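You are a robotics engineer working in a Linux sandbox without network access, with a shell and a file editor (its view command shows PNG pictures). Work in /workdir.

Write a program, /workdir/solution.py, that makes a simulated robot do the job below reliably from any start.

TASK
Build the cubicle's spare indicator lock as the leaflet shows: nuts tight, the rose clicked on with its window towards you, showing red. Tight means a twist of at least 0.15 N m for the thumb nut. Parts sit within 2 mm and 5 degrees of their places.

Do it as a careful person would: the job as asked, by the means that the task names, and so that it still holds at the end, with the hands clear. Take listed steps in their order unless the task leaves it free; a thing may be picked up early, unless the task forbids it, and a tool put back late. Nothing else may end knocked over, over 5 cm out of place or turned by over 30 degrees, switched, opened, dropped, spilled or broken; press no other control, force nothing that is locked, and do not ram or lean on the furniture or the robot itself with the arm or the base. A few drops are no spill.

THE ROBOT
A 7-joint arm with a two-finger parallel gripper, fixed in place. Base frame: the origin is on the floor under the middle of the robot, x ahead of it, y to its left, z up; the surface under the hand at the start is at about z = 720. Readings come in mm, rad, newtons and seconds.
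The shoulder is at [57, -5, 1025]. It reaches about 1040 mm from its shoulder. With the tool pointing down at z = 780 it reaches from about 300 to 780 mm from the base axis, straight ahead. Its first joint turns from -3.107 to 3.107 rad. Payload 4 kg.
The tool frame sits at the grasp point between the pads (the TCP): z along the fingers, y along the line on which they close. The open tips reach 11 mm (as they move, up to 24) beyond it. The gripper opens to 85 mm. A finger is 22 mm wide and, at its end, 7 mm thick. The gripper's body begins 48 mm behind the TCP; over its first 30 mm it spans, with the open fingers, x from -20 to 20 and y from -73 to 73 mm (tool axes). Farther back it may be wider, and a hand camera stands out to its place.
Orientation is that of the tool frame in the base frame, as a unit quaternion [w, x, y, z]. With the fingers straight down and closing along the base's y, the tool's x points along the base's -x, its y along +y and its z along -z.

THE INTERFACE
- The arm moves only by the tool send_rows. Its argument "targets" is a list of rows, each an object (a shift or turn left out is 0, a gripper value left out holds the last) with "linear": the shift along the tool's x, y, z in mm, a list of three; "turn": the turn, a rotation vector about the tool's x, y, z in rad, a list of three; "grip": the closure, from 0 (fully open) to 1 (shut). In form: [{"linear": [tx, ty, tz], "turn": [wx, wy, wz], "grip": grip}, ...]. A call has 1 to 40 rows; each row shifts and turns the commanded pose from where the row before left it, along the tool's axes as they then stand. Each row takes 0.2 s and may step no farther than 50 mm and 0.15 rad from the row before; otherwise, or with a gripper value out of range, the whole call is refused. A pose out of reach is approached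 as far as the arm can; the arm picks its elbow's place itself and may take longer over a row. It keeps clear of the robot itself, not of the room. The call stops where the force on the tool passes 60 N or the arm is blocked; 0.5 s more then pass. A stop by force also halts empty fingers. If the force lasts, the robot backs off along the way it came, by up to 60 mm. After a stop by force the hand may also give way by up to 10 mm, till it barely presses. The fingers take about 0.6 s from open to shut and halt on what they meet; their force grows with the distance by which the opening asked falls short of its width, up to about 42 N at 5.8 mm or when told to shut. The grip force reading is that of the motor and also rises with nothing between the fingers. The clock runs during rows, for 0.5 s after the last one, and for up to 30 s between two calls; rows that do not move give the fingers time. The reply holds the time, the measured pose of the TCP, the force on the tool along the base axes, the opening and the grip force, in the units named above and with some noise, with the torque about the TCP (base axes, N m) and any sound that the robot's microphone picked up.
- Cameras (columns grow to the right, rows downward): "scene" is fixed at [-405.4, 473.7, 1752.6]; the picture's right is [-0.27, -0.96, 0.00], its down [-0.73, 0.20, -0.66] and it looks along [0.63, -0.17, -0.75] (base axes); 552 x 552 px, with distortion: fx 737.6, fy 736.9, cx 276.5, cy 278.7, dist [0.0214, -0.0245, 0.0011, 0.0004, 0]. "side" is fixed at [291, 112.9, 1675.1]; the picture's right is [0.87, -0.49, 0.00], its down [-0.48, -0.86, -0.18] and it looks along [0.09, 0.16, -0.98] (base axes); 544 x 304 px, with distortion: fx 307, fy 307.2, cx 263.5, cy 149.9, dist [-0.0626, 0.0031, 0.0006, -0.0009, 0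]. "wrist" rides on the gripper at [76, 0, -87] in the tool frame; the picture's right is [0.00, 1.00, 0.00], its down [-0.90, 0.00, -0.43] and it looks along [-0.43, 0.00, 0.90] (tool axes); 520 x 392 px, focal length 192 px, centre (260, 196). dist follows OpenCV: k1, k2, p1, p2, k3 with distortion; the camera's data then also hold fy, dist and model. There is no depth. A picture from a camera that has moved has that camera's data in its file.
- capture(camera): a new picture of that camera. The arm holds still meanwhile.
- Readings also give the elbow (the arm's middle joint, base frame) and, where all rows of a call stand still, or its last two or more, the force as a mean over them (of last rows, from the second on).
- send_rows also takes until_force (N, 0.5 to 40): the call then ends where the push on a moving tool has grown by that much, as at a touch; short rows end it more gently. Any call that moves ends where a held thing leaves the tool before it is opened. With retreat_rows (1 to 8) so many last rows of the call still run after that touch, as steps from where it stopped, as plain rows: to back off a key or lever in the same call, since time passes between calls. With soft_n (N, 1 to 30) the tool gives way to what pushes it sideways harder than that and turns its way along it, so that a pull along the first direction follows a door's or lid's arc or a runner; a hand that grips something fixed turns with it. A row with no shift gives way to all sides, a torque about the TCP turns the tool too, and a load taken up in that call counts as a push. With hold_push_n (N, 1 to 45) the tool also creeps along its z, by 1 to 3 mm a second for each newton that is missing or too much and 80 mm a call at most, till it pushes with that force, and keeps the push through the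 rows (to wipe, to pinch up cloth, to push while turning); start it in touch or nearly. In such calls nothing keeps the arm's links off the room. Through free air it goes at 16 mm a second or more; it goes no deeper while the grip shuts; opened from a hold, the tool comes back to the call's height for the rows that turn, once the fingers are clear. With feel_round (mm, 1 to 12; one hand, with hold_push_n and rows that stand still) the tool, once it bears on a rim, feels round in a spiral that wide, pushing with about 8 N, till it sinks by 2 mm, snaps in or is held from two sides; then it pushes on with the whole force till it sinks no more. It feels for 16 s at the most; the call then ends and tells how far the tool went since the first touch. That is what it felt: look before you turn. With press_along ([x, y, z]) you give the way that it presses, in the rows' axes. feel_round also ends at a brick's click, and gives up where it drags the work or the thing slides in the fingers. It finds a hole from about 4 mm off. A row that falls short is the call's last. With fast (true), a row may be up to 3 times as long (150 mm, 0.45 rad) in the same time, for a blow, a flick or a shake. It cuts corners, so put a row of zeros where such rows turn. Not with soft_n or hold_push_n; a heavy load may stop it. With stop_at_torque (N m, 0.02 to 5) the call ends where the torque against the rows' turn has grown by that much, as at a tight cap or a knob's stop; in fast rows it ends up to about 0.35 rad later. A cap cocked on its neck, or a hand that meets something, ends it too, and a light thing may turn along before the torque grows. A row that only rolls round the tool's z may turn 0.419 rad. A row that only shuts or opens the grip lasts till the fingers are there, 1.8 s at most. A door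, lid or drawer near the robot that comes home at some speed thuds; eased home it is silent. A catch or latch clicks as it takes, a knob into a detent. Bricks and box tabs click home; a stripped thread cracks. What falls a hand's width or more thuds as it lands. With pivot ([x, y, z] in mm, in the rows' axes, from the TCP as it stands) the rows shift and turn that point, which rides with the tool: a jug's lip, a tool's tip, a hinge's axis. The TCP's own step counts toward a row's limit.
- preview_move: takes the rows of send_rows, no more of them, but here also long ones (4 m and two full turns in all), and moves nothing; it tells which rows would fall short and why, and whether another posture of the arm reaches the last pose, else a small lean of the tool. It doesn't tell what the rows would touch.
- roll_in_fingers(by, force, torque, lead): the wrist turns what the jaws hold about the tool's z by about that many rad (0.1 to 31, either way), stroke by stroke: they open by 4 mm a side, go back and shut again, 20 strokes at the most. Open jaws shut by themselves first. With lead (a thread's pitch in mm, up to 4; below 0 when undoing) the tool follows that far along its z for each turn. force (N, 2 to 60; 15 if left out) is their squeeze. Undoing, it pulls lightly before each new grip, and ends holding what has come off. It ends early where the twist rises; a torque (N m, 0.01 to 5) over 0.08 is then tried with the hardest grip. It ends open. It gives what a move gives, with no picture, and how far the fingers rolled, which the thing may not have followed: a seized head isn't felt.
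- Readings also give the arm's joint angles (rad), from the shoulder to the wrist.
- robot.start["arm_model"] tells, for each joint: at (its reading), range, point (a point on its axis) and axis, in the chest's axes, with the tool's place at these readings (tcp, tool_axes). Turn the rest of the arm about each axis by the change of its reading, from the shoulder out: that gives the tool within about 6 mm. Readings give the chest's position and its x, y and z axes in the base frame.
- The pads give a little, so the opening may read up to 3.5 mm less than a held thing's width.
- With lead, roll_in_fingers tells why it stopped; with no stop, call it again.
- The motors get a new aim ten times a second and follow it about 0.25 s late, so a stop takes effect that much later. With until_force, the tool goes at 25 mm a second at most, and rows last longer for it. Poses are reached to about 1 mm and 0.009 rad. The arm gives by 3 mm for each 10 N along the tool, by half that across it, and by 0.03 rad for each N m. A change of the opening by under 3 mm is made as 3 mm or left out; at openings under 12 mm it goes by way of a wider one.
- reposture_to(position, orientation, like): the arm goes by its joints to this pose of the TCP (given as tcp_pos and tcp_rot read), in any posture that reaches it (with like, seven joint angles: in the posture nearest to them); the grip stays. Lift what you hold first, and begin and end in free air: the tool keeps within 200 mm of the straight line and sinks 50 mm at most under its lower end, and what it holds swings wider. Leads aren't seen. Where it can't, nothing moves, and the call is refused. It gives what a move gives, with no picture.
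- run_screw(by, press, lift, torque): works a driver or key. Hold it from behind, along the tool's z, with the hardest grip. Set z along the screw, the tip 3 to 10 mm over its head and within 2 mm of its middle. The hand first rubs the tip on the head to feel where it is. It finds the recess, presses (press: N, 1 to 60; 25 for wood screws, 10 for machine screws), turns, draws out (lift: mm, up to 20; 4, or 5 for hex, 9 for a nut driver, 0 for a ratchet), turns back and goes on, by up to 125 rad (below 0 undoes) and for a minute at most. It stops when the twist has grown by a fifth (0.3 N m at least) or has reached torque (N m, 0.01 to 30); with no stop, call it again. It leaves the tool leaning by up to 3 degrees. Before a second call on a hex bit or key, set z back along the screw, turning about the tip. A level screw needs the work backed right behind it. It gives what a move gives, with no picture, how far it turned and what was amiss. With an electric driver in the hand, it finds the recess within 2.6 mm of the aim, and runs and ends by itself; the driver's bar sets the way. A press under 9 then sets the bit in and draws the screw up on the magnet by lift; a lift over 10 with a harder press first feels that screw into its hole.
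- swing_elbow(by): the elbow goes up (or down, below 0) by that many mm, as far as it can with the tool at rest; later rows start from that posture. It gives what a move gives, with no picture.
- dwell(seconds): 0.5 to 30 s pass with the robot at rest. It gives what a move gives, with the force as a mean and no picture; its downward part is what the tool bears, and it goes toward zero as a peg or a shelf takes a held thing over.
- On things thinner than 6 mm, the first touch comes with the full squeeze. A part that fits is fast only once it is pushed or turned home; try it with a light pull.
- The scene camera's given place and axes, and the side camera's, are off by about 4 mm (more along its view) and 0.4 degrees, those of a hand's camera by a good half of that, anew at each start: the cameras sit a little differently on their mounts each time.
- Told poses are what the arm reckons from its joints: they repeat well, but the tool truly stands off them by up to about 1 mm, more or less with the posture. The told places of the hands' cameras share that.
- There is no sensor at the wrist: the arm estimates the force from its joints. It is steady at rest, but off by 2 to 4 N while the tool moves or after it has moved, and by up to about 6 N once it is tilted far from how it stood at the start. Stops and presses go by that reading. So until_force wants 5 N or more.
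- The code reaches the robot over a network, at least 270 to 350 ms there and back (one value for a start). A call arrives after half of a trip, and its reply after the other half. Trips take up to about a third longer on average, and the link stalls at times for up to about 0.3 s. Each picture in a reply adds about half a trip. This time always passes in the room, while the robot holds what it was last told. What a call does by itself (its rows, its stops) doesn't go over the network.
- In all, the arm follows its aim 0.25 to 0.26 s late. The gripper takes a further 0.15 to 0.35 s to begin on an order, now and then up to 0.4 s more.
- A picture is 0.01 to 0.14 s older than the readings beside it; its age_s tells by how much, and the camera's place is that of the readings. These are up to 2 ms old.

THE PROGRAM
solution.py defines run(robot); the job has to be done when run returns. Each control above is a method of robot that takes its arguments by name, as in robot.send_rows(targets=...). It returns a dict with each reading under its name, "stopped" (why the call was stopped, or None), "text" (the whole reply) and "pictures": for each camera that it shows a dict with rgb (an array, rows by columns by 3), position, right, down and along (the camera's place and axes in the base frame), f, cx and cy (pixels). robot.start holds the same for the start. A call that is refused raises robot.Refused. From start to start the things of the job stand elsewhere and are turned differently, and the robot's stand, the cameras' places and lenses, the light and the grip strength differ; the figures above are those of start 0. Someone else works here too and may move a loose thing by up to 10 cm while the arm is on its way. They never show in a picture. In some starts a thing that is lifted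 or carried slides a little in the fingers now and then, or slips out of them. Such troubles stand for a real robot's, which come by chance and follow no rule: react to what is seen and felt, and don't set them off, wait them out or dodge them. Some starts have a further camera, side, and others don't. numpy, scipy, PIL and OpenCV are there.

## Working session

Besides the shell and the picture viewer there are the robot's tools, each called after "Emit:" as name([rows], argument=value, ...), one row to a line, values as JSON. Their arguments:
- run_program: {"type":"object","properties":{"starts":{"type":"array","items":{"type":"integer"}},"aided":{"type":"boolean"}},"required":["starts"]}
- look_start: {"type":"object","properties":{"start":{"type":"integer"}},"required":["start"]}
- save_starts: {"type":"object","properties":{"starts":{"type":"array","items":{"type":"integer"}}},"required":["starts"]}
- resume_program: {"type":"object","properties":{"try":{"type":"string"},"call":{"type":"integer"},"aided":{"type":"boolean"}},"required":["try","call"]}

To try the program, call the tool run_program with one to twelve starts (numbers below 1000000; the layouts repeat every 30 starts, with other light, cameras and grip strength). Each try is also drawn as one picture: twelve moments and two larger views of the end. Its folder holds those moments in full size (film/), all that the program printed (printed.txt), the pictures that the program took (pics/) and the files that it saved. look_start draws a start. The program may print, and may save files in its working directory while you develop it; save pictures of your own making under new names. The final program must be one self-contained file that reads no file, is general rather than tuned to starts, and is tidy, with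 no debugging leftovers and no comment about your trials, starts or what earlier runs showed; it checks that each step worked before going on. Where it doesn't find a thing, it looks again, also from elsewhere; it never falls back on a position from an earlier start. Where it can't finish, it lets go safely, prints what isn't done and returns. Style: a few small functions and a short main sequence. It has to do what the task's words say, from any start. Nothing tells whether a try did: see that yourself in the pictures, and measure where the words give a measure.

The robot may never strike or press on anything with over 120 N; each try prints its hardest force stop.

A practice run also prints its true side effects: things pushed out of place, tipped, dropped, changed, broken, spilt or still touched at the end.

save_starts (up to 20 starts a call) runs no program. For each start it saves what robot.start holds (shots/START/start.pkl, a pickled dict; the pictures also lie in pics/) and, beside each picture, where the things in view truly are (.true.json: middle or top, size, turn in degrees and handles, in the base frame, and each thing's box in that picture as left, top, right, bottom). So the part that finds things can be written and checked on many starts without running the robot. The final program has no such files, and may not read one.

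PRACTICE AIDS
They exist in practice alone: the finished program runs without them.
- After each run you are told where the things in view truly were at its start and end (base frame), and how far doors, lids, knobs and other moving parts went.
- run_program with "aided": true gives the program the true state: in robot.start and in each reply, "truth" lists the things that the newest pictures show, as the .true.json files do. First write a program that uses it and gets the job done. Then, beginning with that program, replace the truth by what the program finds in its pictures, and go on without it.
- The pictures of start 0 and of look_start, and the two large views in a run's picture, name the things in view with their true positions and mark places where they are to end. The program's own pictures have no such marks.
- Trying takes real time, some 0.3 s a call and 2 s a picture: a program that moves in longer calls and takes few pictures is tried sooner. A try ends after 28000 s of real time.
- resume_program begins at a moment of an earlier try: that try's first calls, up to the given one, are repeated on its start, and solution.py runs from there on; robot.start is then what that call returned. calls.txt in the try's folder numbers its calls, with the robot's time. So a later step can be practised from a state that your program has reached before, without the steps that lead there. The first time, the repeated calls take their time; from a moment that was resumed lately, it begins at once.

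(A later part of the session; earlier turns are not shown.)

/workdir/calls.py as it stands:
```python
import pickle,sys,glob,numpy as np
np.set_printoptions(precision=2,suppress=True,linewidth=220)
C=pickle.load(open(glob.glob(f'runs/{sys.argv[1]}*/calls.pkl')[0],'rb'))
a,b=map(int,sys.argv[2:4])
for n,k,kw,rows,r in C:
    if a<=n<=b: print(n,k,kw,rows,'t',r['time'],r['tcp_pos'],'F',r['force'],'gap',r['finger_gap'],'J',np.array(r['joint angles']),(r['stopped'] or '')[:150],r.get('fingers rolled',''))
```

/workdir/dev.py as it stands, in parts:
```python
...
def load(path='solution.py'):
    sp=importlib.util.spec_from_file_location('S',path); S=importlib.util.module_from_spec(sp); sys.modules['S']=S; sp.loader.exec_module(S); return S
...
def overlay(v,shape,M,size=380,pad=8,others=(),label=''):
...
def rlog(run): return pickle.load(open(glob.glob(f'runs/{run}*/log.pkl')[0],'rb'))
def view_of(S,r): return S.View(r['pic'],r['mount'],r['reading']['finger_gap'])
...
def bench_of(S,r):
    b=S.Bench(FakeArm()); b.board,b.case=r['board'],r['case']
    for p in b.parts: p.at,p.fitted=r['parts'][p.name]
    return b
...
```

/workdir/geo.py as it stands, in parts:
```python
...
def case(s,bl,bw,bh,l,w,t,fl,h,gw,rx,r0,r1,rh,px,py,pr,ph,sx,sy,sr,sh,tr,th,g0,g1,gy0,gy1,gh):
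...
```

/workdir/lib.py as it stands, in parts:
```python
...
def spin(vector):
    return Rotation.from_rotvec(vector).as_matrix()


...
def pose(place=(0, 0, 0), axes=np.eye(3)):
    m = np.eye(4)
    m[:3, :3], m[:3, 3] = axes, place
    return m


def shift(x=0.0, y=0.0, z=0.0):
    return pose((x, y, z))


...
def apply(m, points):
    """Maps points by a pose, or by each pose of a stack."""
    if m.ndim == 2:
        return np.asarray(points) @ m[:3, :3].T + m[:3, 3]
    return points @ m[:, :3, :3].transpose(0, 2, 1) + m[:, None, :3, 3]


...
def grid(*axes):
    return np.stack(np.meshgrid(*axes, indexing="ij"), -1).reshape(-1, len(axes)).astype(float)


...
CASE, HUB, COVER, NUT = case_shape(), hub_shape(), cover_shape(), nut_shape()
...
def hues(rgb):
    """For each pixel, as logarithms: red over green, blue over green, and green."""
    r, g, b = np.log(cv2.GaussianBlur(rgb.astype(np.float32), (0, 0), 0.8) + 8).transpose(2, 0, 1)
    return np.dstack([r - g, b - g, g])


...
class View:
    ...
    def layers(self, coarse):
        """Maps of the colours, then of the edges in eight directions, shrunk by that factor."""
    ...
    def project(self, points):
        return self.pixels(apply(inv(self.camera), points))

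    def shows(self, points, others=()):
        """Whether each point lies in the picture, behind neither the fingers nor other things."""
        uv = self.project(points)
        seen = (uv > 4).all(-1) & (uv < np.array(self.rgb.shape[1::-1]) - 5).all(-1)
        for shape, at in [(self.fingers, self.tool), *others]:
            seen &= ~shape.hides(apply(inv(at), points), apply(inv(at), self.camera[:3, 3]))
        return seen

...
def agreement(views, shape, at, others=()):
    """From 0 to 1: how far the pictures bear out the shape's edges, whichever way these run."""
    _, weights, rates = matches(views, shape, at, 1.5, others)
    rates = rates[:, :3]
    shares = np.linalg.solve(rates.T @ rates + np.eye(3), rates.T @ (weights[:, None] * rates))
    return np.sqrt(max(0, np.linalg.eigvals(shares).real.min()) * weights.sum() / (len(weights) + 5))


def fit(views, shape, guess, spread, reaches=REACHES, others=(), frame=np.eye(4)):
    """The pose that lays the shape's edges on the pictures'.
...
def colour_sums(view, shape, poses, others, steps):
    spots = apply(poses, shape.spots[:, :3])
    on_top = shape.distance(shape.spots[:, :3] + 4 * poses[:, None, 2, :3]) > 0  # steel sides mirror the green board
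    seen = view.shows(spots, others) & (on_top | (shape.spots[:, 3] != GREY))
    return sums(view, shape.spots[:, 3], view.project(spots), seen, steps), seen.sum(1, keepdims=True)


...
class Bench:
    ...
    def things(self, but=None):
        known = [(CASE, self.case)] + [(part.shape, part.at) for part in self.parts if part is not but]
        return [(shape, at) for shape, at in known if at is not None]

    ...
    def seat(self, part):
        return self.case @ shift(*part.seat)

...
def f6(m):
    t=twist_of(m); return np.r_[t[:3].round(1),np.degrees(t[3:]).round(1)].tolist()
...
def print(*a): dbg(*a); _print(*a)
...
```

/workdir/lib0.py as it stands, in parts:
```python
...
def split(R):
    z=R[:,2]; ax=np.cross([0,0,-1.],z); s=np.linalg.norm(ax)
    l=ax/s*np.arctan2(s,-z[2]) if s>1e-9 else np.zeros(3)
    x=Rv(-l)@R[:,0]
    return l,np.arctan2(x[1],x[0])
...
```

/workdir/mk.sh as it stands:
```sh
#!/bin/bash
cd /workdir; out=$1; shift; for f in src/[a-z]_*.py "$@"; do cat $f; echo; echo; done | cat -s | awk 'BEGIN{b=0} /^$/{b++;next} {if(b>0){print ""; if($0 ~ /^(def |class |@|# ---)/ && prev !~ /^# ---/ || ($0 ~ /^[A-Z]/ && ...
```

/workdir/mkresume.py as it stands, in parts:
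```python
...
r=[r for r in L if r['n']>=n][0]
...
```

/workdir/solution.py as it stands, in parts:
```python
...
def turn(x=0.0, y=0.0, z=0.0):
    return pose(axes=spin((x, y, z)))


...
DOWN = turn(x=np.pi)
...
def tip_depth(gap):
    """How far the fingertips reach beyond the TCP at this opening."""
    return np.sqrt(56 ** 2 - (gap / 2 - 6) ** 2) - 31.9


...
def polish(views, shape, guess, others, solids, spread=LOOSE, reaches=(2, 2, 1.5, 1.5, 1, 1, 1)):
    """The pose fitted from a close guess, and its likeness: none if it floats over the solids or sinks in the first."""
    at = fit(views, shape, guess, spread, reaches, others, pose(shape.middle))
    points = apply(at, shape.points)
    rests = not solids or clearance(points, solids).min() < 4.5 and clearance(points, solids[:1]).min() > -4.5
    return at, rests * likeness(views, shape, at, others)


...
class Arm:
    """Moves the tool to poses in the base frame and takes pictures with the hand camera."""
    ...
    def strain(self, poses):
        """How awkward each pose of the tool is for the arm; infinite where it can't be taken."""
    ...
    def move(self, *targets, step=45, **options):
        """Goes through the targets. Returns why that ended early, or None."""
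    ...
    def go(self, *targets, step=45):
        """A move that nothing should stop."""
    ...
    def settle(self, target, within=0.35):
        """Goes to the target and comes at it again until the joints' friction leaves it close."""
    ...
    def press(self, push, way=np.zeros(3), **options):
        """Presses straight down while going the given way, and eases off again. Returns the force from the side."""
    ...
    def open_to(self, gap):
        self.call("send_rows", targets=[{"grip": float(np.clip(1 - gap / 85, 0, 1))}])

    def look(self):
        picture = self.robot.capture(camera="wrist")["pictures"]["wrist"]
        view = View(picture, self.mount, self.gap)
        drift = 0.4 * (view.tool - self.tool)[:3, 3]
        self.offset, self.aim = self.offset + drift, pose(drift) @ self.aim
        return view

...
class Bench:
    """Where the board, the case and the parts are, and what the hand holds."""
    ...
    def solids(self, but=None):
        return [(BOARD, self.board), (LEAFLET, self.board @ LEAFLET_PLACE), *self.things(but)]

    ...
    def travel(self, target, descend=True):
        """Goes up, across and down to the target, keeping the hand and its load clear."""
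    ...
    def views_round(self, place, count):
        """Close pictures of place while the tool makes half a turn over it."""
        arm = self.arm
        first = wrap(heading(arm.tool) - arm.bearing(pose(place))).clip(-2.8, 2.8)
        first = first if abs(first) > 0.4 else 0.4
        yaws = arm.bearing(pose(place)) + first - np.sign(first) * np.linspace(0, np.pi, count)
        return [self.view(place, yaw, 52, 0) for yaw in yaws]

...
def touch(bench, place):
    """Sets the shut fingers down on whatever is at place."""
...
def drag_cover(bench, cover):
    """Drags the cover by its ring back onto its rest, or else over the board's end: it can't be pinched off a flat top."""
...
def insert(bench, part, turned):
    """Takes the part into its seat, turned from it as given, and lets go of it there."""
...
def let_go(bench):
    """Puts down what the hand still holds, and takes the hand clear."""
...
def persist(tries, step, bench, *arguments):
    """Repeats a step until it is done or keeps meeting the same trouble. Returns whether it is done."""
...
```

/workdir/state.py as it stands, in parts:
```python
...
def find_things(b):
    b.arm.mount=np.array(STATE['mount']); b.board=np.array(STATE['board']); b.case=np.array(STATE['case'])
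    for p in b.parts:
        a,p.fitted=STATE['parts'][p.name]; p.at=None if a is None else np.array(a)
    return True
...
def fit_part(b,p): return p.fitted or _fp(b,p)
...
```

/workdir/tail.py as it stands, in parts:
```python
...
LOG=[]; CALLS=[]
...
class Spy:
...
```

View /workdir/v/a.png

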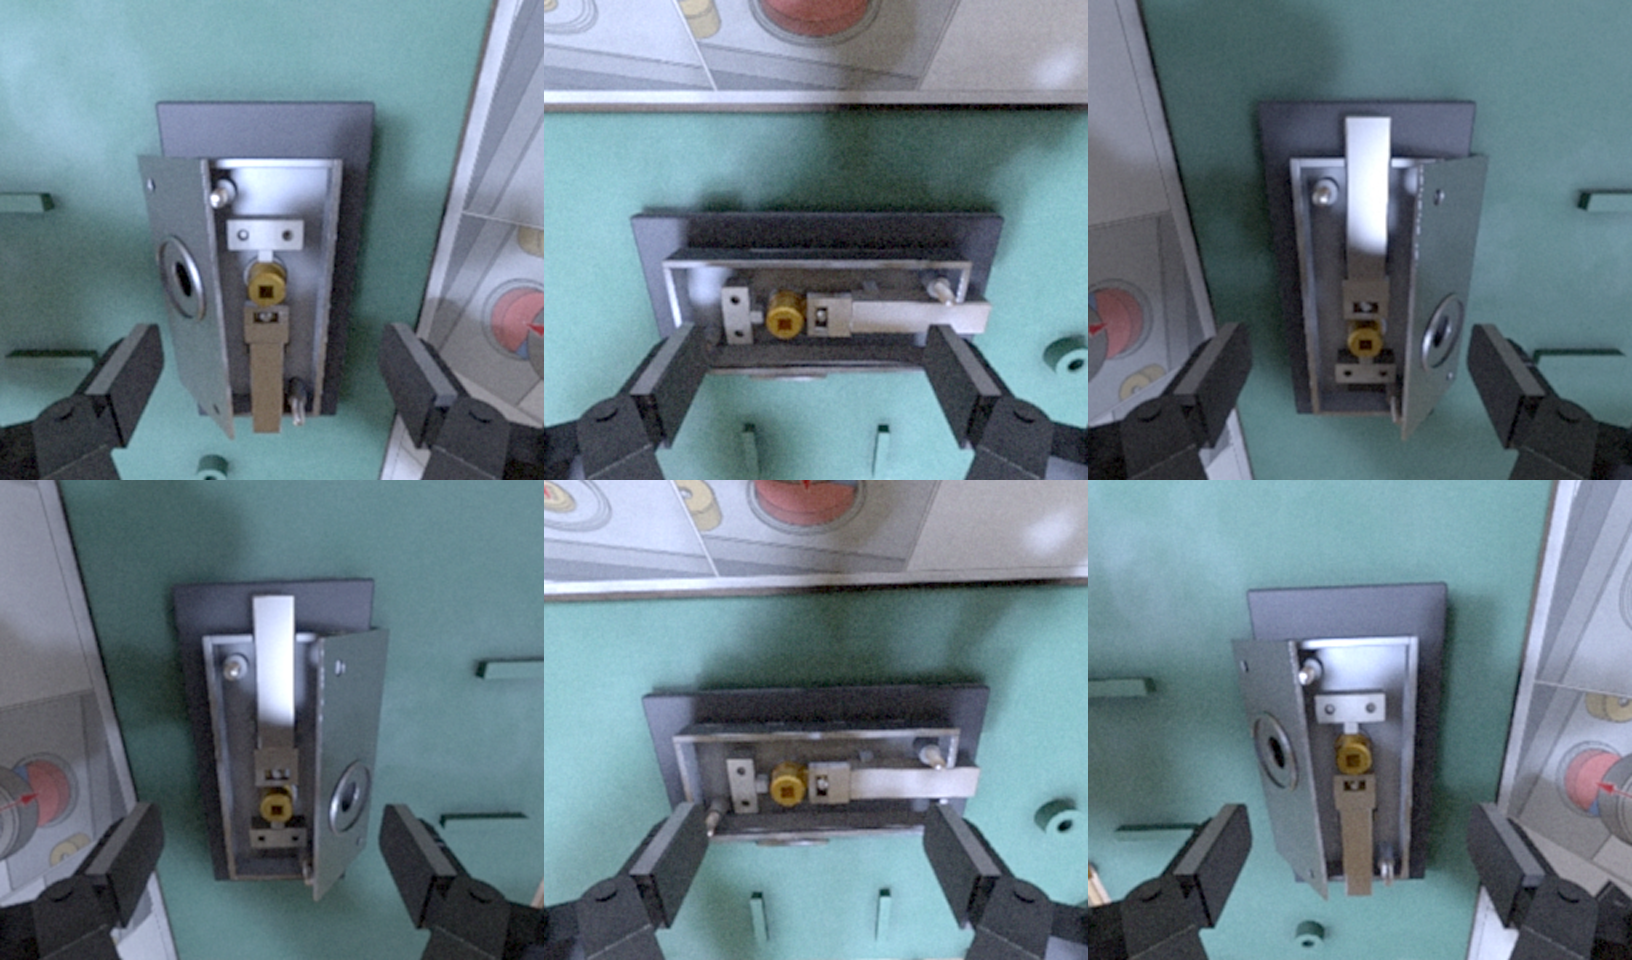

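```bash
cd /workdir && cat mkresume.py; cat fault.py | head -60; cat > t59.py <<'EOF'
from dev import *
S=load('lib.py')
L=rlog('026_start199')
good=[r for r in L if r['n']<163][-1]
b=bench_of(S,good); cov=b.parts[3]; cov.at=None
for name,ns in ('over',range(168,183)),('close',(184,186,188)),('ex',(223,225,227)),('ex2',(255,257,259)):
    V=[view_of(S,r) for r in L if r['n'] in ns]
    g=b.case@S.pose((-0.6,-34.9,20.5),S.spin(np.radians((47,-1.4,1.8))))
    at=S.fit(V,S.COVER,g,S.LOOSE,others=b.things())
    h,c=np.sum([S.colour_sums(v,S.COVER,at[None],b.things(),np.zeros((1,2))) for v in V],0)
    fl=S.fit(V,S.COVER,b.seat(cov)@S.shift(z=-2.3),S.LOOSE,others=b.things())
    print(name,f6(S.inv(b.case)@at),'agree',round(S.agreement(V,S.COVER,at,b.things()),2),'col',(h/c).round(2),'false',round(S.agreement(V,S.COVER,fl,b.things()),2),'case',round(S.agreement(V,S.CASE,b.case,b.things()[1:]),2),round(S.agreement(V,S.CASE,b.case,b.things()[1:]+[(S.COVER,at)]),2))
    for v in V[:3]:
        x,y=v.project(S.apply(at,S.COVER.spots[:,:3])).round().astype(int).T; ok=v.shows(S.apply(at,S.COVER.spots[:,:3]))
        bx,by=v.project(S.apply(b.case,np.array([[0,-70,0],[0,60,0],[100,0,0]]))).round().astype(int).clip(0,390).T
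        print('   ',S.hues(v.rgb)[y[ok],x[ok],0].round(2),S.hues(v.rgb)[by,bx,0].round(2))
    if name=='ex': cv2.imwrite('v/a.png',grid([overlay(v,S.COVER,at,size=500,others=b.things()) for v in V]+[overlay(v,S.COVER,fl,size=500,others=b.things()) for v in V],3))
EOF
export OMP_NUM_THREADS=1 OPENBLAS_NUM_THREADS=1; python t59.py
```

```text
"""usage: mkresume.py RUN CALL : state after the last capture at or before CALL -> state.py"""
import sys,pickle,base64,glob
import numpy as np
L=pickle.load(open(glob.glob(f'runs/{sys.argv[1]}*/log.pkl')[0],'rb')); n=int(sys.argv[2])
r=[r for r in L if r['n']>=n][0]
st=pickle.load(open(glob.glob('shots/*/start.pkl')[0],'rb'))
d=dict(mount=r['mount'].tolist(),board=r['board'].tolist(),case=r['case'].tolist(),parts={k:(None if a is None else a.tolist(),f) for k,(a,f) in r['parts'].items()},model=st['arm_model'])
open('state.py','w').write(f'''STATE={d!r}
def find_things(b):
    b.arm.mount=np.array(STATE['mount']); b.board=np.array(STATE['board']); b.case=np.array(STATE['case'])
    for p in b.parts:
        a,p.fitted=STATE['parts'][p.name]; p.at=None if a is None else np.array(a)
    return True
_fp=fit_part
def fit_part(b,p): return p.fitted or _fp(b,p)
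_ai=Arm.__init__
def _ai2(self,robot):
    robot.start.setdefault('arm_model',STATE['model']); _ai(self,robot)
Arm.__init__=_ai2
''')
print(r['n'],r['tag'],{k:f for k,(a,f) in r['parts'].items()})
import random as _random
_travel=Bench.travel
FAULT=dict(left={})
def _tr(b,target,descend=True):
    if b.load and _sys._getframe(1).f_code.co_name=='insert':
        rng=FAULT.setdefault('rng',_random.Random(int(abs(b.arm.robot.start['tcp_pos'][0])*100)+SEED))
        n=FAULT['left'].get(b.load.name,0); FAULT['left'][b.load.name]=n+1
        if n==0 and rng.random()<PROB.get(b.load.name.split()[-1],PROB['*']):
            arm=b.arm; go=arm.go; t=rng.uniform(*SPAN)
            def part_way(up,_,over,*rest,step):
                del arm.go
                p=arm.path(up,over,4); mid=p[int(t*(len(p)-1))]
                arm.go(up,up,mid,step=step); dbg('  DROP',b.load.name,round(t,2),f6(inv(b.board)@arm.tool@inv(b.grasp)))
                arm.open_to(arm.gap+25); arm.open_to(0); raise Trouble('dropped on purpose')
            arm.go=part_way
    _travel(b,target,descend)
Bench.travel=_tr
over [-0.41, -35.12, 21.43, 46.96, 0.33, 1.13] agree 0.46 col [[1.]] false 0.16 case 0.19 0.35
    [] [-0.38 -0.06 -0.06]
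    [-0.11 -0.07 -0.09] [-0.42 -0.47 -0.11]
    [ 0.01  0.02  0.01  0.04 -0.03 -0.03 -0.05 -0.01 -0.08 -0.05] [-0.39 -0.43 -0.39]
close [-0.68, -34.36, 21.14, 46.33, 0.09, 1.34] agree 0.4 col [[0.81]] false 0.28 case 0.32 0.39
    [-0.25 -0.08 -0.16 -0.09 -0.05 -0.04 -0.24 -0.05 -0.22] [-0.37 -0.41  0.16]
    [-0.01  0.    0.02 -0.   -0.03 -0.09 -0.04 -0.14] [-0.37 -0.42 -0.44]
    [-0.22 -0.19 -0.02 -0.24 -0.04 -0.26 -0.07 -0.28 -0.11] [-0.36 -0.34 -0.4 ]
ex [-0.4, -34.78, 20.81, 45.97, 0.78, 0.86] agree 0.39 col [[0.87]] false 0.26 case 0.31 0.45
    [-0.1  -0.12 -0.01 -0.13 -0.07 -0.14 -0.09 -0.16 -0.1 ] [-0.34 -0.43 -0.39]
    [-0.28 -0.06 -0.06 -0.06 -0.26 -0.04 -0.35 -0.02 -0.26 -0.03] [-0.37 -0.34 -0.41]
    [-0.15 -0.1  -0.13 -0.02 -0.07 -0.04 -0.06 -0.04 -0.08] [-0.31 -0.43  0.08]
ex2 [-0.6, -34.77, 20.73, 46.13, 0.63, 1.05] agree 0.36 col [[0.88]] false 0.29 case 0.34 0.43
    [-0.13 -0.17 -0.04 -0.17 -0.16 -0.22 -0.12] [-0.37 -0.41 -0.39]
    [-0.03 -0.03 -0.02 -0.11 -0.03 -0.32 -0.05 -0.28 -0.07] [-0.36 -0.36 -0.42]
    [-0.18 -0.07 -0.1  -0.01 -0.09 -0.05 -0.08 -0.04 -0.12] [-0.31 -0.44  0.14]
```

View /workdir/v/a.png

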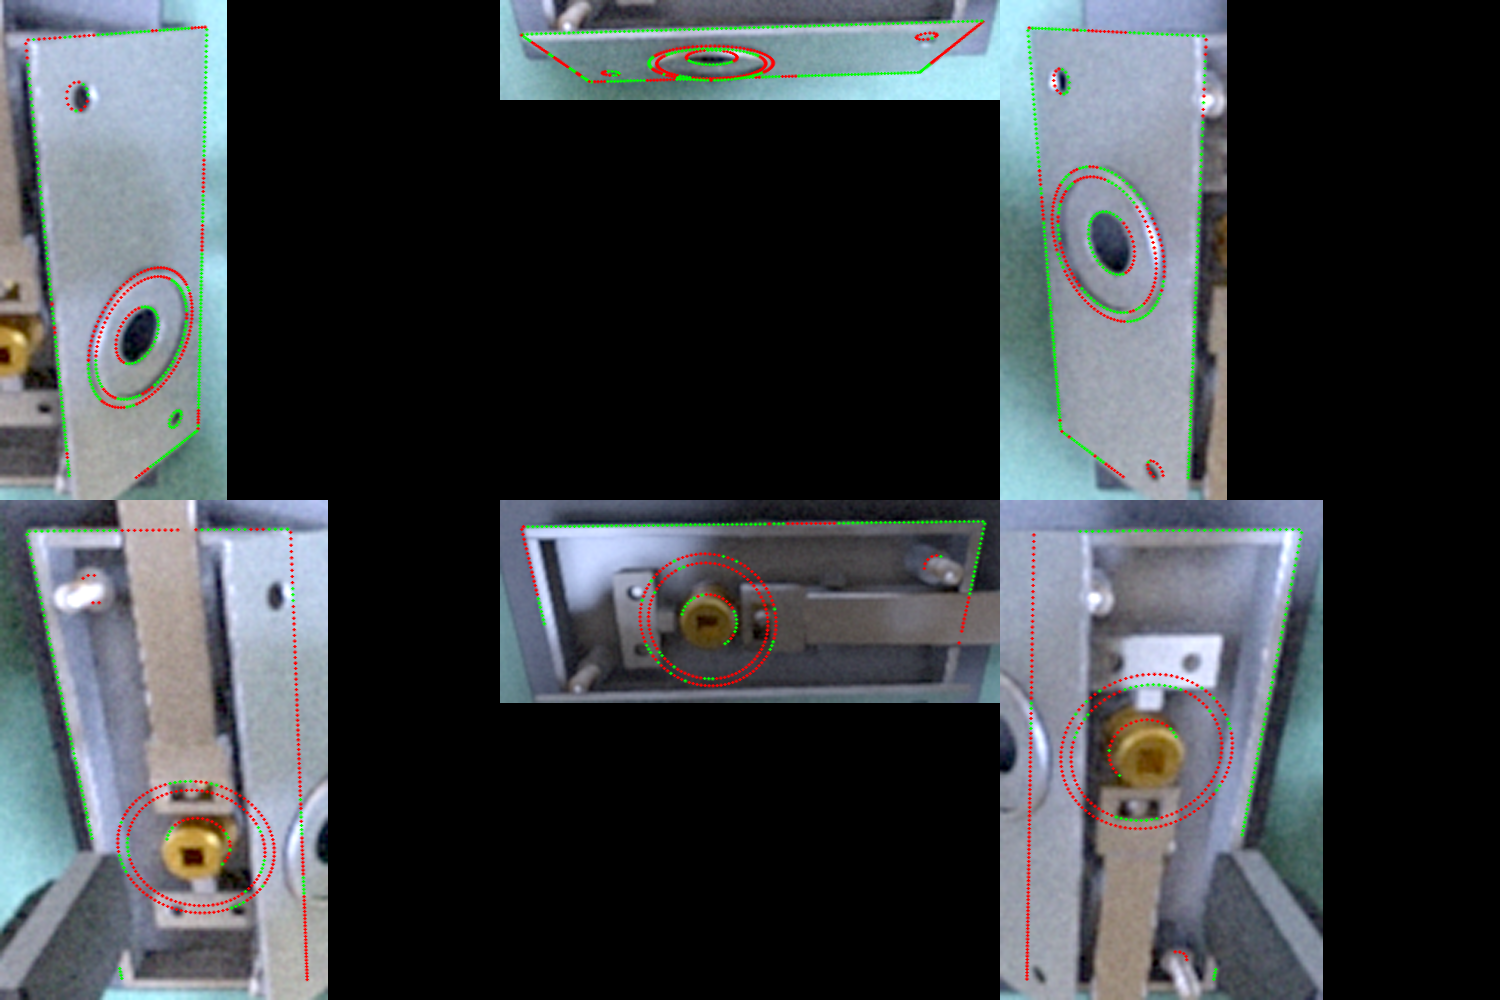

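```bash
cd /workdir && python mkresume.py 026_start199 164 && cat > x1.py <<'EOF'
def run(robot):
    try:
        b=Bench(Arm(Spy(robot))); find_things(b); arm=b.arm; cov=b.parts[3]
        cov.at=b.case@pose((-0.5,-34.8,20.9),spin(np.radians((46.3,0.5,1.0))))
        arm.open_to(85)
        views=b.views_round(apply(cov.at,COVER.middle),3)
        cov.at,s=polish(views,COVER,cov.at,b.things(cov),b.solids(cov)); print('cover',f6(inv(b.case)@cov.at),s)
        gs=[shift(-14,0,2+tip_depth(41))@turn(z=y)@DOWN for y in (np.pi/2,-np.pi/2)]
        g=min(gs,key=lambda g:arm.strain(cov.at@g)); print([arm.strain(cov.at@g) for g in gs])
        t=cov.at@g
        arm.open_to(47); b.travel(t@shift(z=-30)); arm.look(); arm.settle(t@shift(z=-12),0.7)
        print(arm.move(t@shift(z=3),step=1,until_force=6), f6(inv(t)@arm.tool), arm.reading['force'])
        arm.move(arm.aim@shift(z=-0.4))
        arm.open_to(0); print('gap',arm.gap,f6(inv(t)@arm.tool),arm.reading['force'])
        b.load,b.grasp,cov.at=cov,g,None
        arm.look()
        arm.go(arm.aim@shift(z=-15),step=4); print('gap',arm.gap); arm.look()
        insert(b,cov,np.eye(4))
        print(fit_part(b,cov))
    finally:
        open('dbg.txt','w').write('\n'.join(_OUT)+'\n'); pickle.dump(LOG,open('log.pkl','wb')); pickle.dump(CALLS,open('calls.pkl','wb'))
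EOF
./mk.sh solution.py tail.py state.py x1.py; sed -n 160,167p runs/026_start199/calls.txt | cut -c1-200
```

```text
168 ['look', 'view', 'overview', 'survey', 'fit_part'] {'click block': True, 'crank hub': True, 'latch bar': True, 'cover': False, 'left nut': False, 'right nut': False, 'disc': False, 'rose': False}
160 451.9 s send_rows
161 454.1 s send_rows
162 455.5 s send_rows
163 458.4 s send_rows
164 460.0 s send_rows
165 461.6 s send_rows
166 463.6 s send_rows
167 466.4 s send_rows
```

Emit:
resume_program(try="026_start199", call=165, aided=true)

```text
start 199: the program crashed; ended at 498 s after 19 calls; force stops 0; side effects: none; picture: runs/027_start199/film.png
truly, at the start (base frame, mm): click block middle [597.0, 164.0, 735.0], turned 39.0 degrees; crank hub middle [351.0, 465.0, 738.0], turned 119.0 degrees; sliding latch bar middle [454.0, 404.0, 736.0], turned -21.0 degrees; cover plate middle [474.0, 212.0, 739.0], turned -45.0 degrees; red and blue indicator disc middle [527.0, 86.0, 738.0], turned -158.0 degrees; thumb nut middle [480.0, 112.0, 731.0], turned -171.0 degrees; thumb nut middle [613.0, -21.0, 731.0], turned 165.0 degrees; window rose middle [610.0, 60.0, 736.0], turned -26.0 degrees; green work board middle [527.0, 265.0, 730.0], turned -45.0 degrees
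truly, at the end (base frame, mm): click block middle [538.0, 324.0, 749.0], turned -45.0 degrees; crank hub middle [557.0, 306.0, 752.0], turned -45.0 degrees; sliding latch bar middle [589.0, 274.0, 750.0], turned -45.0 degrees; cover plate middle [541.0, 270.0, 752.0], turned -45.0 degrees; red and blue indicator disc middle [527.0, 86.0, 738.0], turned -158.0 degrees; thumb nut middle [480.0, 112.0, 731.0], turned -171.0 degrees; thumb nut middle [613.0, -21.0, 731.0], turned 165.0 degrees; window rose middle [610.0, 60.0, 736.0], turned -26.0 degrees; lock case middle [562.0, 301.0, 750.0], turned -45.0 degrees; green work board middle [527.0, 265.0, 730.0], turned -45.0 degrees; lock leaflet middle [693.0, 431.0, 853.0], turned -45.0 degrees
cover [-0.4, -34.6, 20.6, 46.0, 0.5, 1.0] 0.3738956171571261
[array(0.64460806), array(0.91261706)]
stopped in row 15: the force on the tool changed by as much as was asked; the commanded pose now lies on the row's line, as far along as the tool got [-0.2, -0.1, -0.7, 0.1, 0.3, 0.2] [0.0, -1.3, 0.8]
gap 0.0 [0.5, -2.7, -5.6, 0.5, 0.4, 0.1] [-1.7, -2.5, 2.4]
gap 0.0
Traceback (most recent call last):
  File "solution.py", line 1572, in run
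    insert(b,cov,np.eye(4))
    ~~~~~~^^^^^^^^^^^^^^^^^
  File "solution.py", line 1371, in insert
    raise Trouble(f"the {part.name} has slid in the fingers")
<run_path>.Trouble: the cover has slid in the fingers
```

```bash
cd /workdir && cat > x1.py <<'EOF'
def run(robot):
    try:
        b=Bench(Arm(Spy(robot))); find_things(b); arm=b.arm; cov=b.parts[3]
        cov.at=b.case@pose((-0.5,-34.8,20.9),spin(np.radians((46.3,0.5,1.0))))
        arm.open_to(85)
        views=b.views_round(apply(cov.at,COVER.middle),3)
        cov.at,s=polish(views,COVER,cov.at,b.things(cov),b.solids(cov)); print('cover',f6(inv(b.case)@cov.at),s)
        try: drag_cover(b,cov)
        except Trouble as t: print(t); let_go(b)
        arm.look(); print(true:=[t for t in LOG[-1]['truth'] if 'cover' in t['name']])
        print(persist(4,fit_part,b,cov))
    finally:
        open('dbg.txt','w').write('\n'.join(_OUT)+'\n'); pickle.dump(LOG,open('log.pkl','wb')); pickle.dump(CALLS,open('calls.pkl','wb'))
EOF
./mk.sh solution.py tail.py state.py x1.py
```

```text
(no output)
```

Emit:
resume_program(try="026_start199", call=165, aided=true)

```text
start 199: the program ran to its end; ended at 1002 s after 193 calls; force stops 0; side effects: none; picture: runs/028_start199/film.png
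truly, at the start (base frame, mm): click block middle [597.0, 164.0, 735.0], turned 39.0 degrees; crank hub middle [351.0, 465.0, 738.0], turned 119.0 degrees; sliding latch bar middle [454.0, 404.0, 736.0], turned -21.0 degrees; cover plate middle [474.0, 212.0, 739.0], turned -45.0 degrees; red and blue indicator disc middle [527.0, 86.0, 738.0], turned -158.0 degrees; thumb nut middle [480.0, 112.0, 731.0], turned -171.0 degrees; thumb nut middle [613.0, -21.0, 731.0], turned 165.0 degrees; window rose middle [610.0, 60.0, 736.0], turned -26.0 degrees; green work board middle [527.0, 265.0, 730.0], turned -45.0 degrees
truly, at the end (base frame, mm): click block middle [537.0, 326.0, 749.0], turned -45.0 degrees; crank hub middle [556.0, 308.0, 752.0], turned -45.0 degrees; sliding latch bar middle [588.0, 276.0, 750.0], turned -45.0 degrees; cover plate middle [535.0, 274.0, 751.0], turned -44.0 degrees; red and blue indicator disc middle [526.0, 87.0, 738.0], turned -158.0 degrees; thumb nut middle [479.0, 112.0, 731.0], turned -167.0 degrees; thumb nut middle [611.0, -21.0, 731.0], turned 170.0 degrees; window rose middle [609.0, 62.0, 736.0], turned -26.0 degrees; green work board middle [526.0, 267.0, 730.0], turned -45.0 degrees; lock case middle [561.0, 302.0, 750.0], turned -45.0 degrees; lock leaflet middle [693.0, 431.0, 853.0], turned -45.0 degrees
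cover [-0.4, -34.7, 20.8, 46.1, 0.5, 1.0] 0.38705472281231385
[{'name': 'cover plate', 'centre': [536.0, 274.0, 751.0], 'size': [130.0, 56.0, 5.0], 'yaw': -44.0, 'tilt': 47, 'foot_top_z': [729.0, 774.0]}]
Trouble: the cover is not where it was.
Trouble: the cover is not where it was.
False
```

```bash
cd /workdir && cut -c1-220 runs/028_start199/dbg.txt | head -40; python calls.py 028_start199 6 40 | cut -c1-200
```

```text
cover [-0.4, -34.7, 20.8, 46.1, 0.5, 1.0] 0.38705472281231385
    settle [-0.04  0.47 -1.14]
    pressed 10 {} [-3.8, -1.4, 9.6] None []
    eased [-1.6, 0.1, 2.6] [-0.2, -0.1, -0.2, 0.0, -0.1, 0.0]
    pressed 10 {} [1.0, 1.8, 4.1] None []
    eased [-0.3, 0.7, 0.5] [-2.8, 1.4, 2.9, -0.5, -0.5, -0.0]
    pressed 10 {} [4.4, 4.5, 10.9] None []
    eased [1.0, 2.0, 2.3] [-5.2, 1.3, -0.2, 0.0, -0.9, 0.0]
    pressed 10 {} [5.1, -6.1, 13.1] None []
    eased [-0.7, 1.1, 0.7] [-2.7, -7.8, -0.8, 0.7, -0.3, -0.0]
    pressed 10 {} [4.7, -6.5, 11.7] None []
    eased [0.4, 0.7, 0.4] [-4.3, -6.2, 0.0, 0.6, -0.4, -0.1]
    pressed 10 {} [3.8, -6.4, 10.4] None []
    eased [2.1, 0.3, 1.5] [-3.2, -5.8, 0.0, 0.5, -0.5, -0.1]
    pressed 10 {} [5.4, -4.8, 9.0] None []
    eased [0.4, -1.0, 1.7] [-2.1, -4.3, 0.0, 0.5, -0.1, -0.1]
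    pressed 10 {} [6.4, -6.1, 10.0] None []
    eased [-0.6, -0.7, 1.1] [-3.5, -5.2, -0.2, 0.3, -0.4, -0.3]
    pressed 10 {} [6.4, -6.1, 9.9] None []
    eased [1.4, -1.0, 1.8] [-3.4, -6.0, -0.4, 0.5, -0.5, -0.1]
    pressed 10 {} [5.2, -5.2, 7.8] None []
    eased [2.7, -1.5, 3.3] [-1.6, -2.6, 0.1, 0.5, -0.1, -0.5]
    pressed 10 {} [2.7, -6.7, 9.4] None []
    eased [-0.9, 0.1, 1.1] [-1.2, -5.4, -0.0, 0.0, 0.0, -0.1]
    pressed 10 {} [3.6, -7.3, 9.3] None []
    eased [-1.0, -0.1, 1.4] [-2.0, -6.8, -0.1, 0.6, 0.0, -0.1]
    pressed 10 {} [3.4, -7.0, 11.2] None []
    eased [-1.3, 0.5, 0.1] [-2.1, -6.1, -0.4, 0.7, -0.4, -0.5]
    pressed 10 {} [2.3, -5.7, 9.3] None []
    eased [1.8, 0.7, 1.6] [-1.0, -4.9, -0.0, -0.0, 0.1, 0.0]
    pressed 10 {} [4.5, -6.9, 9.7] None []
    eased [-0.6, -1.1, 0.9] [-1.9, -6.1, -0.6, 0.8, -0.1, -0.3]
    resync [-1.1, -5.3, -1.5, 0.8, 0.1, -0.1]
[{'name': 'cover plate', 'centre': [536.0, 274.0, 751.0], 'size': [130.0, 56.0, 5.0], 'yaw': -44.0, 'tilt': 47, 'foot_top_z': [729.0, 774.0]}]
== ['cover'] t 544.4 call 43
  examine cover 0 False
Trouble: the cover is not where it was.
== ['cover'] t 573.4 call 52
    resync [-1.1, 0.8, 2.2, 0.2, -0.2, 0.0]
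  case 8 [-0.6, 0.0, -0.1, -0.0, -0.0, 0.3] 0.2 0.18
6 send_rows {} 13 t 473.3 [535.8, 273.6, 803.7] F [-0.1, 0.5, -0.8] gap 84.8 J [ 0.53  0.81  0.01  1.45 -0.01  0.87  1.84]  
8 send_rows {} 1 t 476.6 [535.6, 273.8, 803.6] F [-0.1, 0.5, -0.9] gap 0.0 J [ 0.53  0.81  0.02  1.45 -0.01  0.87  1.84]  
9 send_rows {} 17 t 480.9 [518.6, 276.4, 789.6] F [-0.3, -0.2, 0.1] gap 0.0 J [ 0.82  0.85  0.48  1.52 -0.47  0.89  0.37]  
10 send_rows {} 1 t 481.9 [518.8, 276.4, 790.4] F [-0.2, -0.3, 0.1] gap 0.0 J [ 0.82  0.85  0.48  1.52 -0.47  0.88  0.37]  
11 send_rows {'until_force': 6} 22 t 487.2 [519.3, 276.0, 768.2] F [-1.5, 0.2, 1.4] gap 0.0 J [ 0.81  0.88  0.46  1.53 -0.49  0.84  0.39]  
12 send_rows {'hold_push_n': 10, 'press_along': [-0.00300040632587335, 0.003318661566576394, 0.9999899919735628]} 8 t 489.6 [519.3, 276.0, 768.0] F [-3.8, -1.4, 9.6] gap 0.0 J [ 0.81  0.88  0.46  1.54
13 send_rows {} 2 t 490.8 [519.1, 276.0, 768.2] F [-1.6, 0.1, 2.6] gap 0.0 J [ 0.81  0.88  0.46  1.53 -0.49  0.84  0.38]  
14 send_rows {'hold_push_n': 10, 'press_along': [-0.00300040632587335, 0.003318661566576394, 0.9999899919735628]} 8 t 493.3 [507.7, 266.2, 763.6] F [1.0, 1.8, 4.1] gap 0.0 J [ 0.8   0.86  0.45  1.61 -
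15 send_rows {} 1 t 494.4 [506.0, 263.6, 760.7] F [-0.3, 0.7, 0.5] gap 0.0 J [ 0.81  0.87  0.45  1.6  -0.49  0.78  0.4 ]  
16 send_rows {'hold_push_n': 10, 'press_along': [-0.0008684116271112507, -0.004388079949896251, 0.9999899952577522]} 8 t 496.8 [498.6, 255.8, 752.8] F [4.4, 4.5, 10.9] gap 0.0 J [ 0.79  0.85  0.43  1.
17 send_rows {} 2 t 498.0 [494.8, 252.0, 752.9] F [1.0, 2.0, 2.3] gap 0.0 J [ 0.79  0.85  0.43  1.67 -0.5   0.72  0.43]  
18 send_rows {'hold_push_n': 10, 'press_along': [-0.004919704817710939, 0.002791832490050598, 0.9999840009599429]} 8 t 500.5 [483.8, 261.0, 753.0] F [5.1, -6.1, 13.1] gap 0.0 J [ 0.83  0.85  0.44  1.6
19 send_rows {} 3 t 502.1 [477.5, 266.4, 753.7] F [-0.7, 1.1, 0.7] gap 0.0 J [ 0.83  0.84  0.43  1.7  -0.49  0.71  0.38]  
20 send_rows {'hold_push_n': 10, 'press_along': [-0.0, -0.0, 0.9999999999999998]} 8 t 504.5 [467.7, 278.7, 753.0] F [4.7, -6.5, 11.7] gap 0.0 J [ 0.87  0.84  0.43  1.71 -0.49  0.7   0.35]  
21 send_rows {} 3 t 505.9 [460.8, 281.8, 752.9] F [0.4, 0.7, 0.4] gap 0.0 J [ 0.88  0.84  0.42  1.71 -0.49  0.7   0.35]  
22 send_rows {'hold_push_n': 10, 'press_along': [-0.0, -0.0, 1.0000000000000002]} 8 t 508.4 [452.2, 294.3, 752.8] F [3.8, -6.4, 10.4] gap 0.0 J [ 0.92  0.84  0.43  1.72 -0.49  0.69  0.3 ]  
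23 send_rows {} 2 t 509.6 [446.5, 297.7, 752.7] F [2.1, 0.3, 1.5] gap 0.0 J [ 0.92  0.83  0.42  1.72 -0.49  0.69  0.3 ]  
24 send_rows {'hold_push_n': 10, 'press_along': [-0.0013986671642373413, -0.0024591730255331796, 0.9999959980910896]} 8 t 512.0 [434.9, 310.1, 753.1] F [5.4, -4.8, 9.0] gap 0.0 J [ 0.96  0.83  0.43  1
25 send_rows {} 2 t 513.3 [430.9, 312.7, 753.0] F [0.4, -1.0, 1.7] gap 0.0 J [ 0.96  0.83  0.42  1.74 -0.49  0.68  0.26]  
26 send_rows {'hold_push_n': 10, 'press_along': [-0.003857832470423451, -0.0010605037392761563, 0.9999919961981942]} 8 t 515.7 [418.9, 326.1, 752.9] F [6.4, -6.1, 10.0] gap 0.0 J [ 1.01  0.83  0.42  1
27 send_rows {} 2 t 517.0 [413.2, 328.8, 753.0] F [-0.6, -0.7, 1.1] gap 0.0 J [ 1.01  0.82  0.42  1.74 -0.49  0.68  0.21]  
28 send_rows {'hold_push_n': 10, 'press_along': [-0.0019278978214154658, -0.0005319718054943091, 0.9999980001059948]} 8 t 519.4 [404.9, 341.1, 752.8] F [6.4, -6.1, 9.9] gap 0.0 J [ 1.05  0.83  0.42  1
29 send_rows {} 2 t 520.7 [398.9, 344.5, 753.1] F [1.4, -1.0, 1.8] gap 0.0 J [ 1.05  0.82  0.41  1.74 -0.49  0.68  0.17]  
30 send_rows {'hold_push_n': 10, 'press_along': [-0.0024591730255331796, 0.0013986671642373413, 0.9999959980910896]} 8 t 523.1 [387.6, 358.2, 753.0] F [5.2, -5.2, 7.8] gap 0.0 J [ 1.1   0.83  0.42  1.
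31 send_rows {} 2 t 524.4 [384.9, 359.6, 752.9] F [2.7, -1.5, 3.3] gap 0.0 J [ 1.1   0.83  0.41  1.74 -0.49  0.68  0.13]  
32 send_rows {'hold_push_n': 10, 'press_along': [-0.004927937422000179, 0.0027822229961739437, 0.9999839872057774]} 8 t 526.8 [375.0, 377.3, 752.9] F [2.7, -6.7, 9.4] gap 0.0 J [ 1.14  0.84  0.42  1.7
33 send_rows {} 2 t 528.0 [371.2, 381.3, 752.9] F [-0.9, 0.1, 1.1] gap 0.0 J [ 1.15  0.84  0.42  1.7  -0.48  0.7   0.06]  
34 send_rows {'hold_push_n': 10, 'press_along': [-0.0008594928991894784, -0.00438741142725792, 0.9999900058965214]} 8 t 530.4 [366.0, 397.6, 752.9] F [3.6, -7.3, 9.3] gap 0.0 J [ 1.19  0.85  0.43  1.6
35 send_rows {} 2 t 531.7 [360.8, 402.4, 752.9] F [-1.0, -0.1, 1.4] gap 0.0 J [ 1.19  0.85  0.42  1.67 -0.48  0.72  0.01]  
36 send_rows {'hold_push_n': 10, 'press_along': [-0.005783647197520951, -0.0015959026499383535, 0.999982001097933]} 8 t 534.1 [355.2, 418.2, 752.9] F [3.4, -7.0, 11.2] gap 0.0 J [ 1.22  0.87  0.43  1.
37 send_rows {} 2 t 535.4 [350.3, 422.4, 753.2] F [-1.3, 0.5, 0.1] gap 0.0 J [ 1.22  0.87  0.42  1.63 -0.48  0.75 -0.04]  
38 send_rows {'hold_push_n': 10, 'press_along': [0.001393182202047398, 0.0024605556538312015, 0.9999960023466226]} 8 t 537.9 [344.5, 439.8, 752.8] F [2.3, -5.7, 9.3] gap 0.0 J [ 1.25  0.89  0.43  1.58
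39 send_rows {} 2 t 539.1 [341.1, 443.5, 752.8] F [1.8, 0.7, 1.6] gap 0.0 J [ 1.26  0.89  0.43  1.58 -0.47  0.78 -0.1 ]  
40 send_rows {'hold_push_n': 10, 'press_along': [-0.004719693219940705, -0.0054516456430332046, 0.9999740016898903]} 8 t 541.6 [333.1, 459.7, 752.5] F [4.5, -6.9, 9.7] gap 0.0 J [ 1.29  0.91  0.44  1.
```

```bash
cd /workdir && cat > x1.py <<'EOF'
def tr(b):
    b.arm.look(); t=[t for t in LOG[-1]['truth'] if 'cover' in t['name']]
    print('  true',[(apply(inv(b.case),np.array(x['centre'])).round(0).tolist(),x['yaw'],x['tilt']) for x in t],'tip',apply(inv(b.case)@b.arm.tool,(0,0,tip_depth(0))).round(1),b.arm.reading['force'])
def run(robot):
    try:
        b=Bench(Arm(Spy(robot))); find_things(b); arm=b.arm; cov=b.parts[3]
        cov.at=b.case@pose((-0.5,-34.8,20.9),spin(np.radians((46.3,0.5,1.0))))
        touch(b,apply(cov.at,(0,28,2))+4*b.case[:3,1]*-1); tr(b)
        arm.press(8); tr(b)
        for _ in range(4):
            arm.press(8,-10*b.case[:3,1]); tr(b)
        arm.go(shift(z=30)@arm.aim,step=8); tr(b)
    finally:
        open('dbg.txt','w').write('\n'.join(_OUT)+'\n'); pickle.dump(LOG,open('log.pkl','wb')); pickle.dump(CALLS,open('calls.pkl','wb'))
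EOF
./mk.sh solution.py tail.py state.py x1.py
```

```text
(no output)
```

Emit:
resume_program(try="026_start199", call=165, aided=true)

```text
start 199: the program ran to its end; ended at 499 s after 23 calls; force stops 0; side effects: none; picture: runs/029_start199/film.png
truly, at the start (base frame, mm): click block middle [597.0, 164.0, 735.0], turned 39.0 degrees; crank hub middle [351.0, 465.0, 738.0], turned 119.0 degrees; sliding latch bar middle [454.0, 404.0, 736.0], turned -21.0 degrees; cover plate middle [474.0, 212.0, 739.0], turned -45.0 degrees; red and blue indicator disc middle [527.0, 86.0, 738.0], turned -158.0 degrees; thumb nut middle [480.0, 112.0, 731.0], turned -171.0 degrees; thumb nut middle [613.0, -21.0, 731.0], turned 165.0 degrees; window rose middle [610.0, 60.0, 736.0], turned -26.0 degrees; green work board middle [527.0, 265.0, 730.0], turned -45.0 degrees
truly, at the end (base frame, mm): click block middle [538.0, 324.0, 749.0], turned -45.0 degrees; crank hub middle [557.0, 306.0, 752.0], turned -45.0 degrees; sliding latch bar middle [589.0, 274.0, 750.0], turned -45.0 degrees; cover plate middle [513.0, 253.0, 737.0], turned -45.0 degrees; red and blue indicator disc middle [527.0, 86.0, 738.0], turned -158.0 degrees; thumb nut middle [480.0, 112.0, 731.0], turned -171.0 degrees; thumb nut middle [613.0, -21.0, 731.0], turned 165.0 degrees; window rose middle [610.0, 60.0, 736.0], turned -26.0 degrees; green work board middle [527.0, 265.0, 730.0], turned -45.0 degrees; lock case middle [562.0, 301.0, 750.0], turned -45.0 degrees; lock leaflet middle [693.0, 431.0, 853.0], turned -45.0 degrees
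  true [([-1.0, -44.0, 20.0], -45.0, 36)] tip [ -0.8 -21.5  35.5] [-0.1, 0.2, 0.2]
  true [([-1.0, -50.0, 26.0], -45.0, 14)] tip [ -0.5 -20.3  31.7] [-1.0, -0.6, 4.9]
  true [([-2.0, -54.0, 11.0], -45.0, 16)] tip [ -0.9 -29.7  28.7] [1.9, 1.3, 3.3]
  true [([-2.0, -54.0, 11.0], -45.0, 16)] tip [ -0.  -41.8  26.3] [-0.6, 0.3, 0.3]
  true [([-1.0, -59.0, 10.0], -45.0, 14)] tip [ -0.4 -51.2  15.7] [0.4, 0.6, 2.2]
  true [([-2.0, -67.0, 9.0], -45.0, 12)] tip [ -0.9 -61.3  14.3] [0.7, -0.5, 2.3]
  true [([-2.0, -67.0, 9.0], -45.0, 12)] tip [ -0.4 -61.6  43.5] [-0.6, 1.2, -0.6]
```

```bash
cd /workdir && cat > t60.py <<'EOF'
from dev import *
S=load('lib.py')
P=S.grid(np.arange(-58,59,6),np.arange(-21,22,6),[2]); P=P[(np.linalg.norm(P[:,:2]-(-14,0),axis=1)>26)&(np.linalg.norm(abs(P[:,:2])-(53,16),axis=1)>9)]
def plain(V,at,others):
    e=[]
    for v in V:
        p=S.apply(at,P); p=p[v.shows(p,others)]; x,y=v.project(p).round().astype(int).T
        e+=list(v.layers(1)[S.EDGES:,y,x].max(0)/255)
    e=np.array(e); return f"{e.mean():.2f}/{(1.6-2.5*e).clip(0,1).mean():.2f}"
print(len(P))
for f in sorted(glob.glob('runs/026_start*/log.pkl')):
    L=pickle.load(open(f,'rb'))
    ex=[r for r in L if 'examine' in r['tag']]; G=[ex[i:i+3] for i in range(0,len(ex),3)]
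    bar=[g for g in G if not g[0]['parts']['latch bar'][1]][-1]; cov=[g for g in G if g[0]['parts']['latch bar'][1] and not g[0]['parts']['cover'][1]]
    out=[]
    for name,g in ('rim',bar),('rest',cov[0]),('seat',cov[-1]):
        b=bench_of(S,g[0]); c=b.parts[3]; V=[view_of(S,r) for r in g]; o=b.things(c)
        guess=b.seat(c)@S.shift(z=-2.3) if name=='rim' else c.at
        if '199' in f and name=='seat': guess=b.case@S.pose((-0.6,-34.9,20.5),S.spin(np.radians((47,-1.4,1.8))))
        at,s=S.polish(V,S.COVER,guess,o,())
        out.append(f"{name} {s:.2f} {plain(V,at,o)}")
    print(f.split('/')[1],' | '.join(out))
EOF
export OMP_NUM_THREADS=1 OPENBLAS_NUM_THREADS=1; python t60.py
```

```text
76
026_start180 rim 0.39 0.48/0.49 | rest 0.61 0.20/0.84 | seat 0.60 0.22/0.85
026_start183 rim 0.32 0.54/0.40 | rest 0.68 0.23/0.84 | seat 0.63 0.27/0.79
026_start186 rim 0.39 0.52/0.44 | rest 0.59 0.25/0.83 | seat 0.54 0.24/0.86
026_start191 rim 0.43 0.50/0.45 | rest 0.58 0.15/0.88 | seat 0.53 0.11/0.95
026_start194 rim 0.32 0.42/0.59 | rest 0.61 0.16/0.89 | seat 0.48 0.15/0.91
026_start197 rim 0.35 0.47/0.51 | rest 0.54 0.17/0.92 | seat 0.56 0.19/0.92
026_start199 rim 0.37 0.49/0.46 | rest 0.60 0.20/0.87 | seat 0.29 0.33/0.66
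026_start200 rim 0.40 0.49/0.47 | rest 0.57 0.26/0.81 | seat 0.55 0.26/0.81
026_start201 rim 0.41 0.52/0.41 | rest 0.64 0.18/0.91 | seat 0.60 0.17/0.94
026_start202 rim 0.44 0.49/0.46 | rest 0.62 0.20/0.90 | seat 0.56 0.17/0.93
026_start205 rim 0.38 0.43/0.55 | rest 0.64 0.17/0.90 | seat 0.55 0.17/0.91
026_start206 rim 0.33 0.48/0.49 | rest 0.65 0.26/0.85 | seat 0.61 0.21/0.90
```

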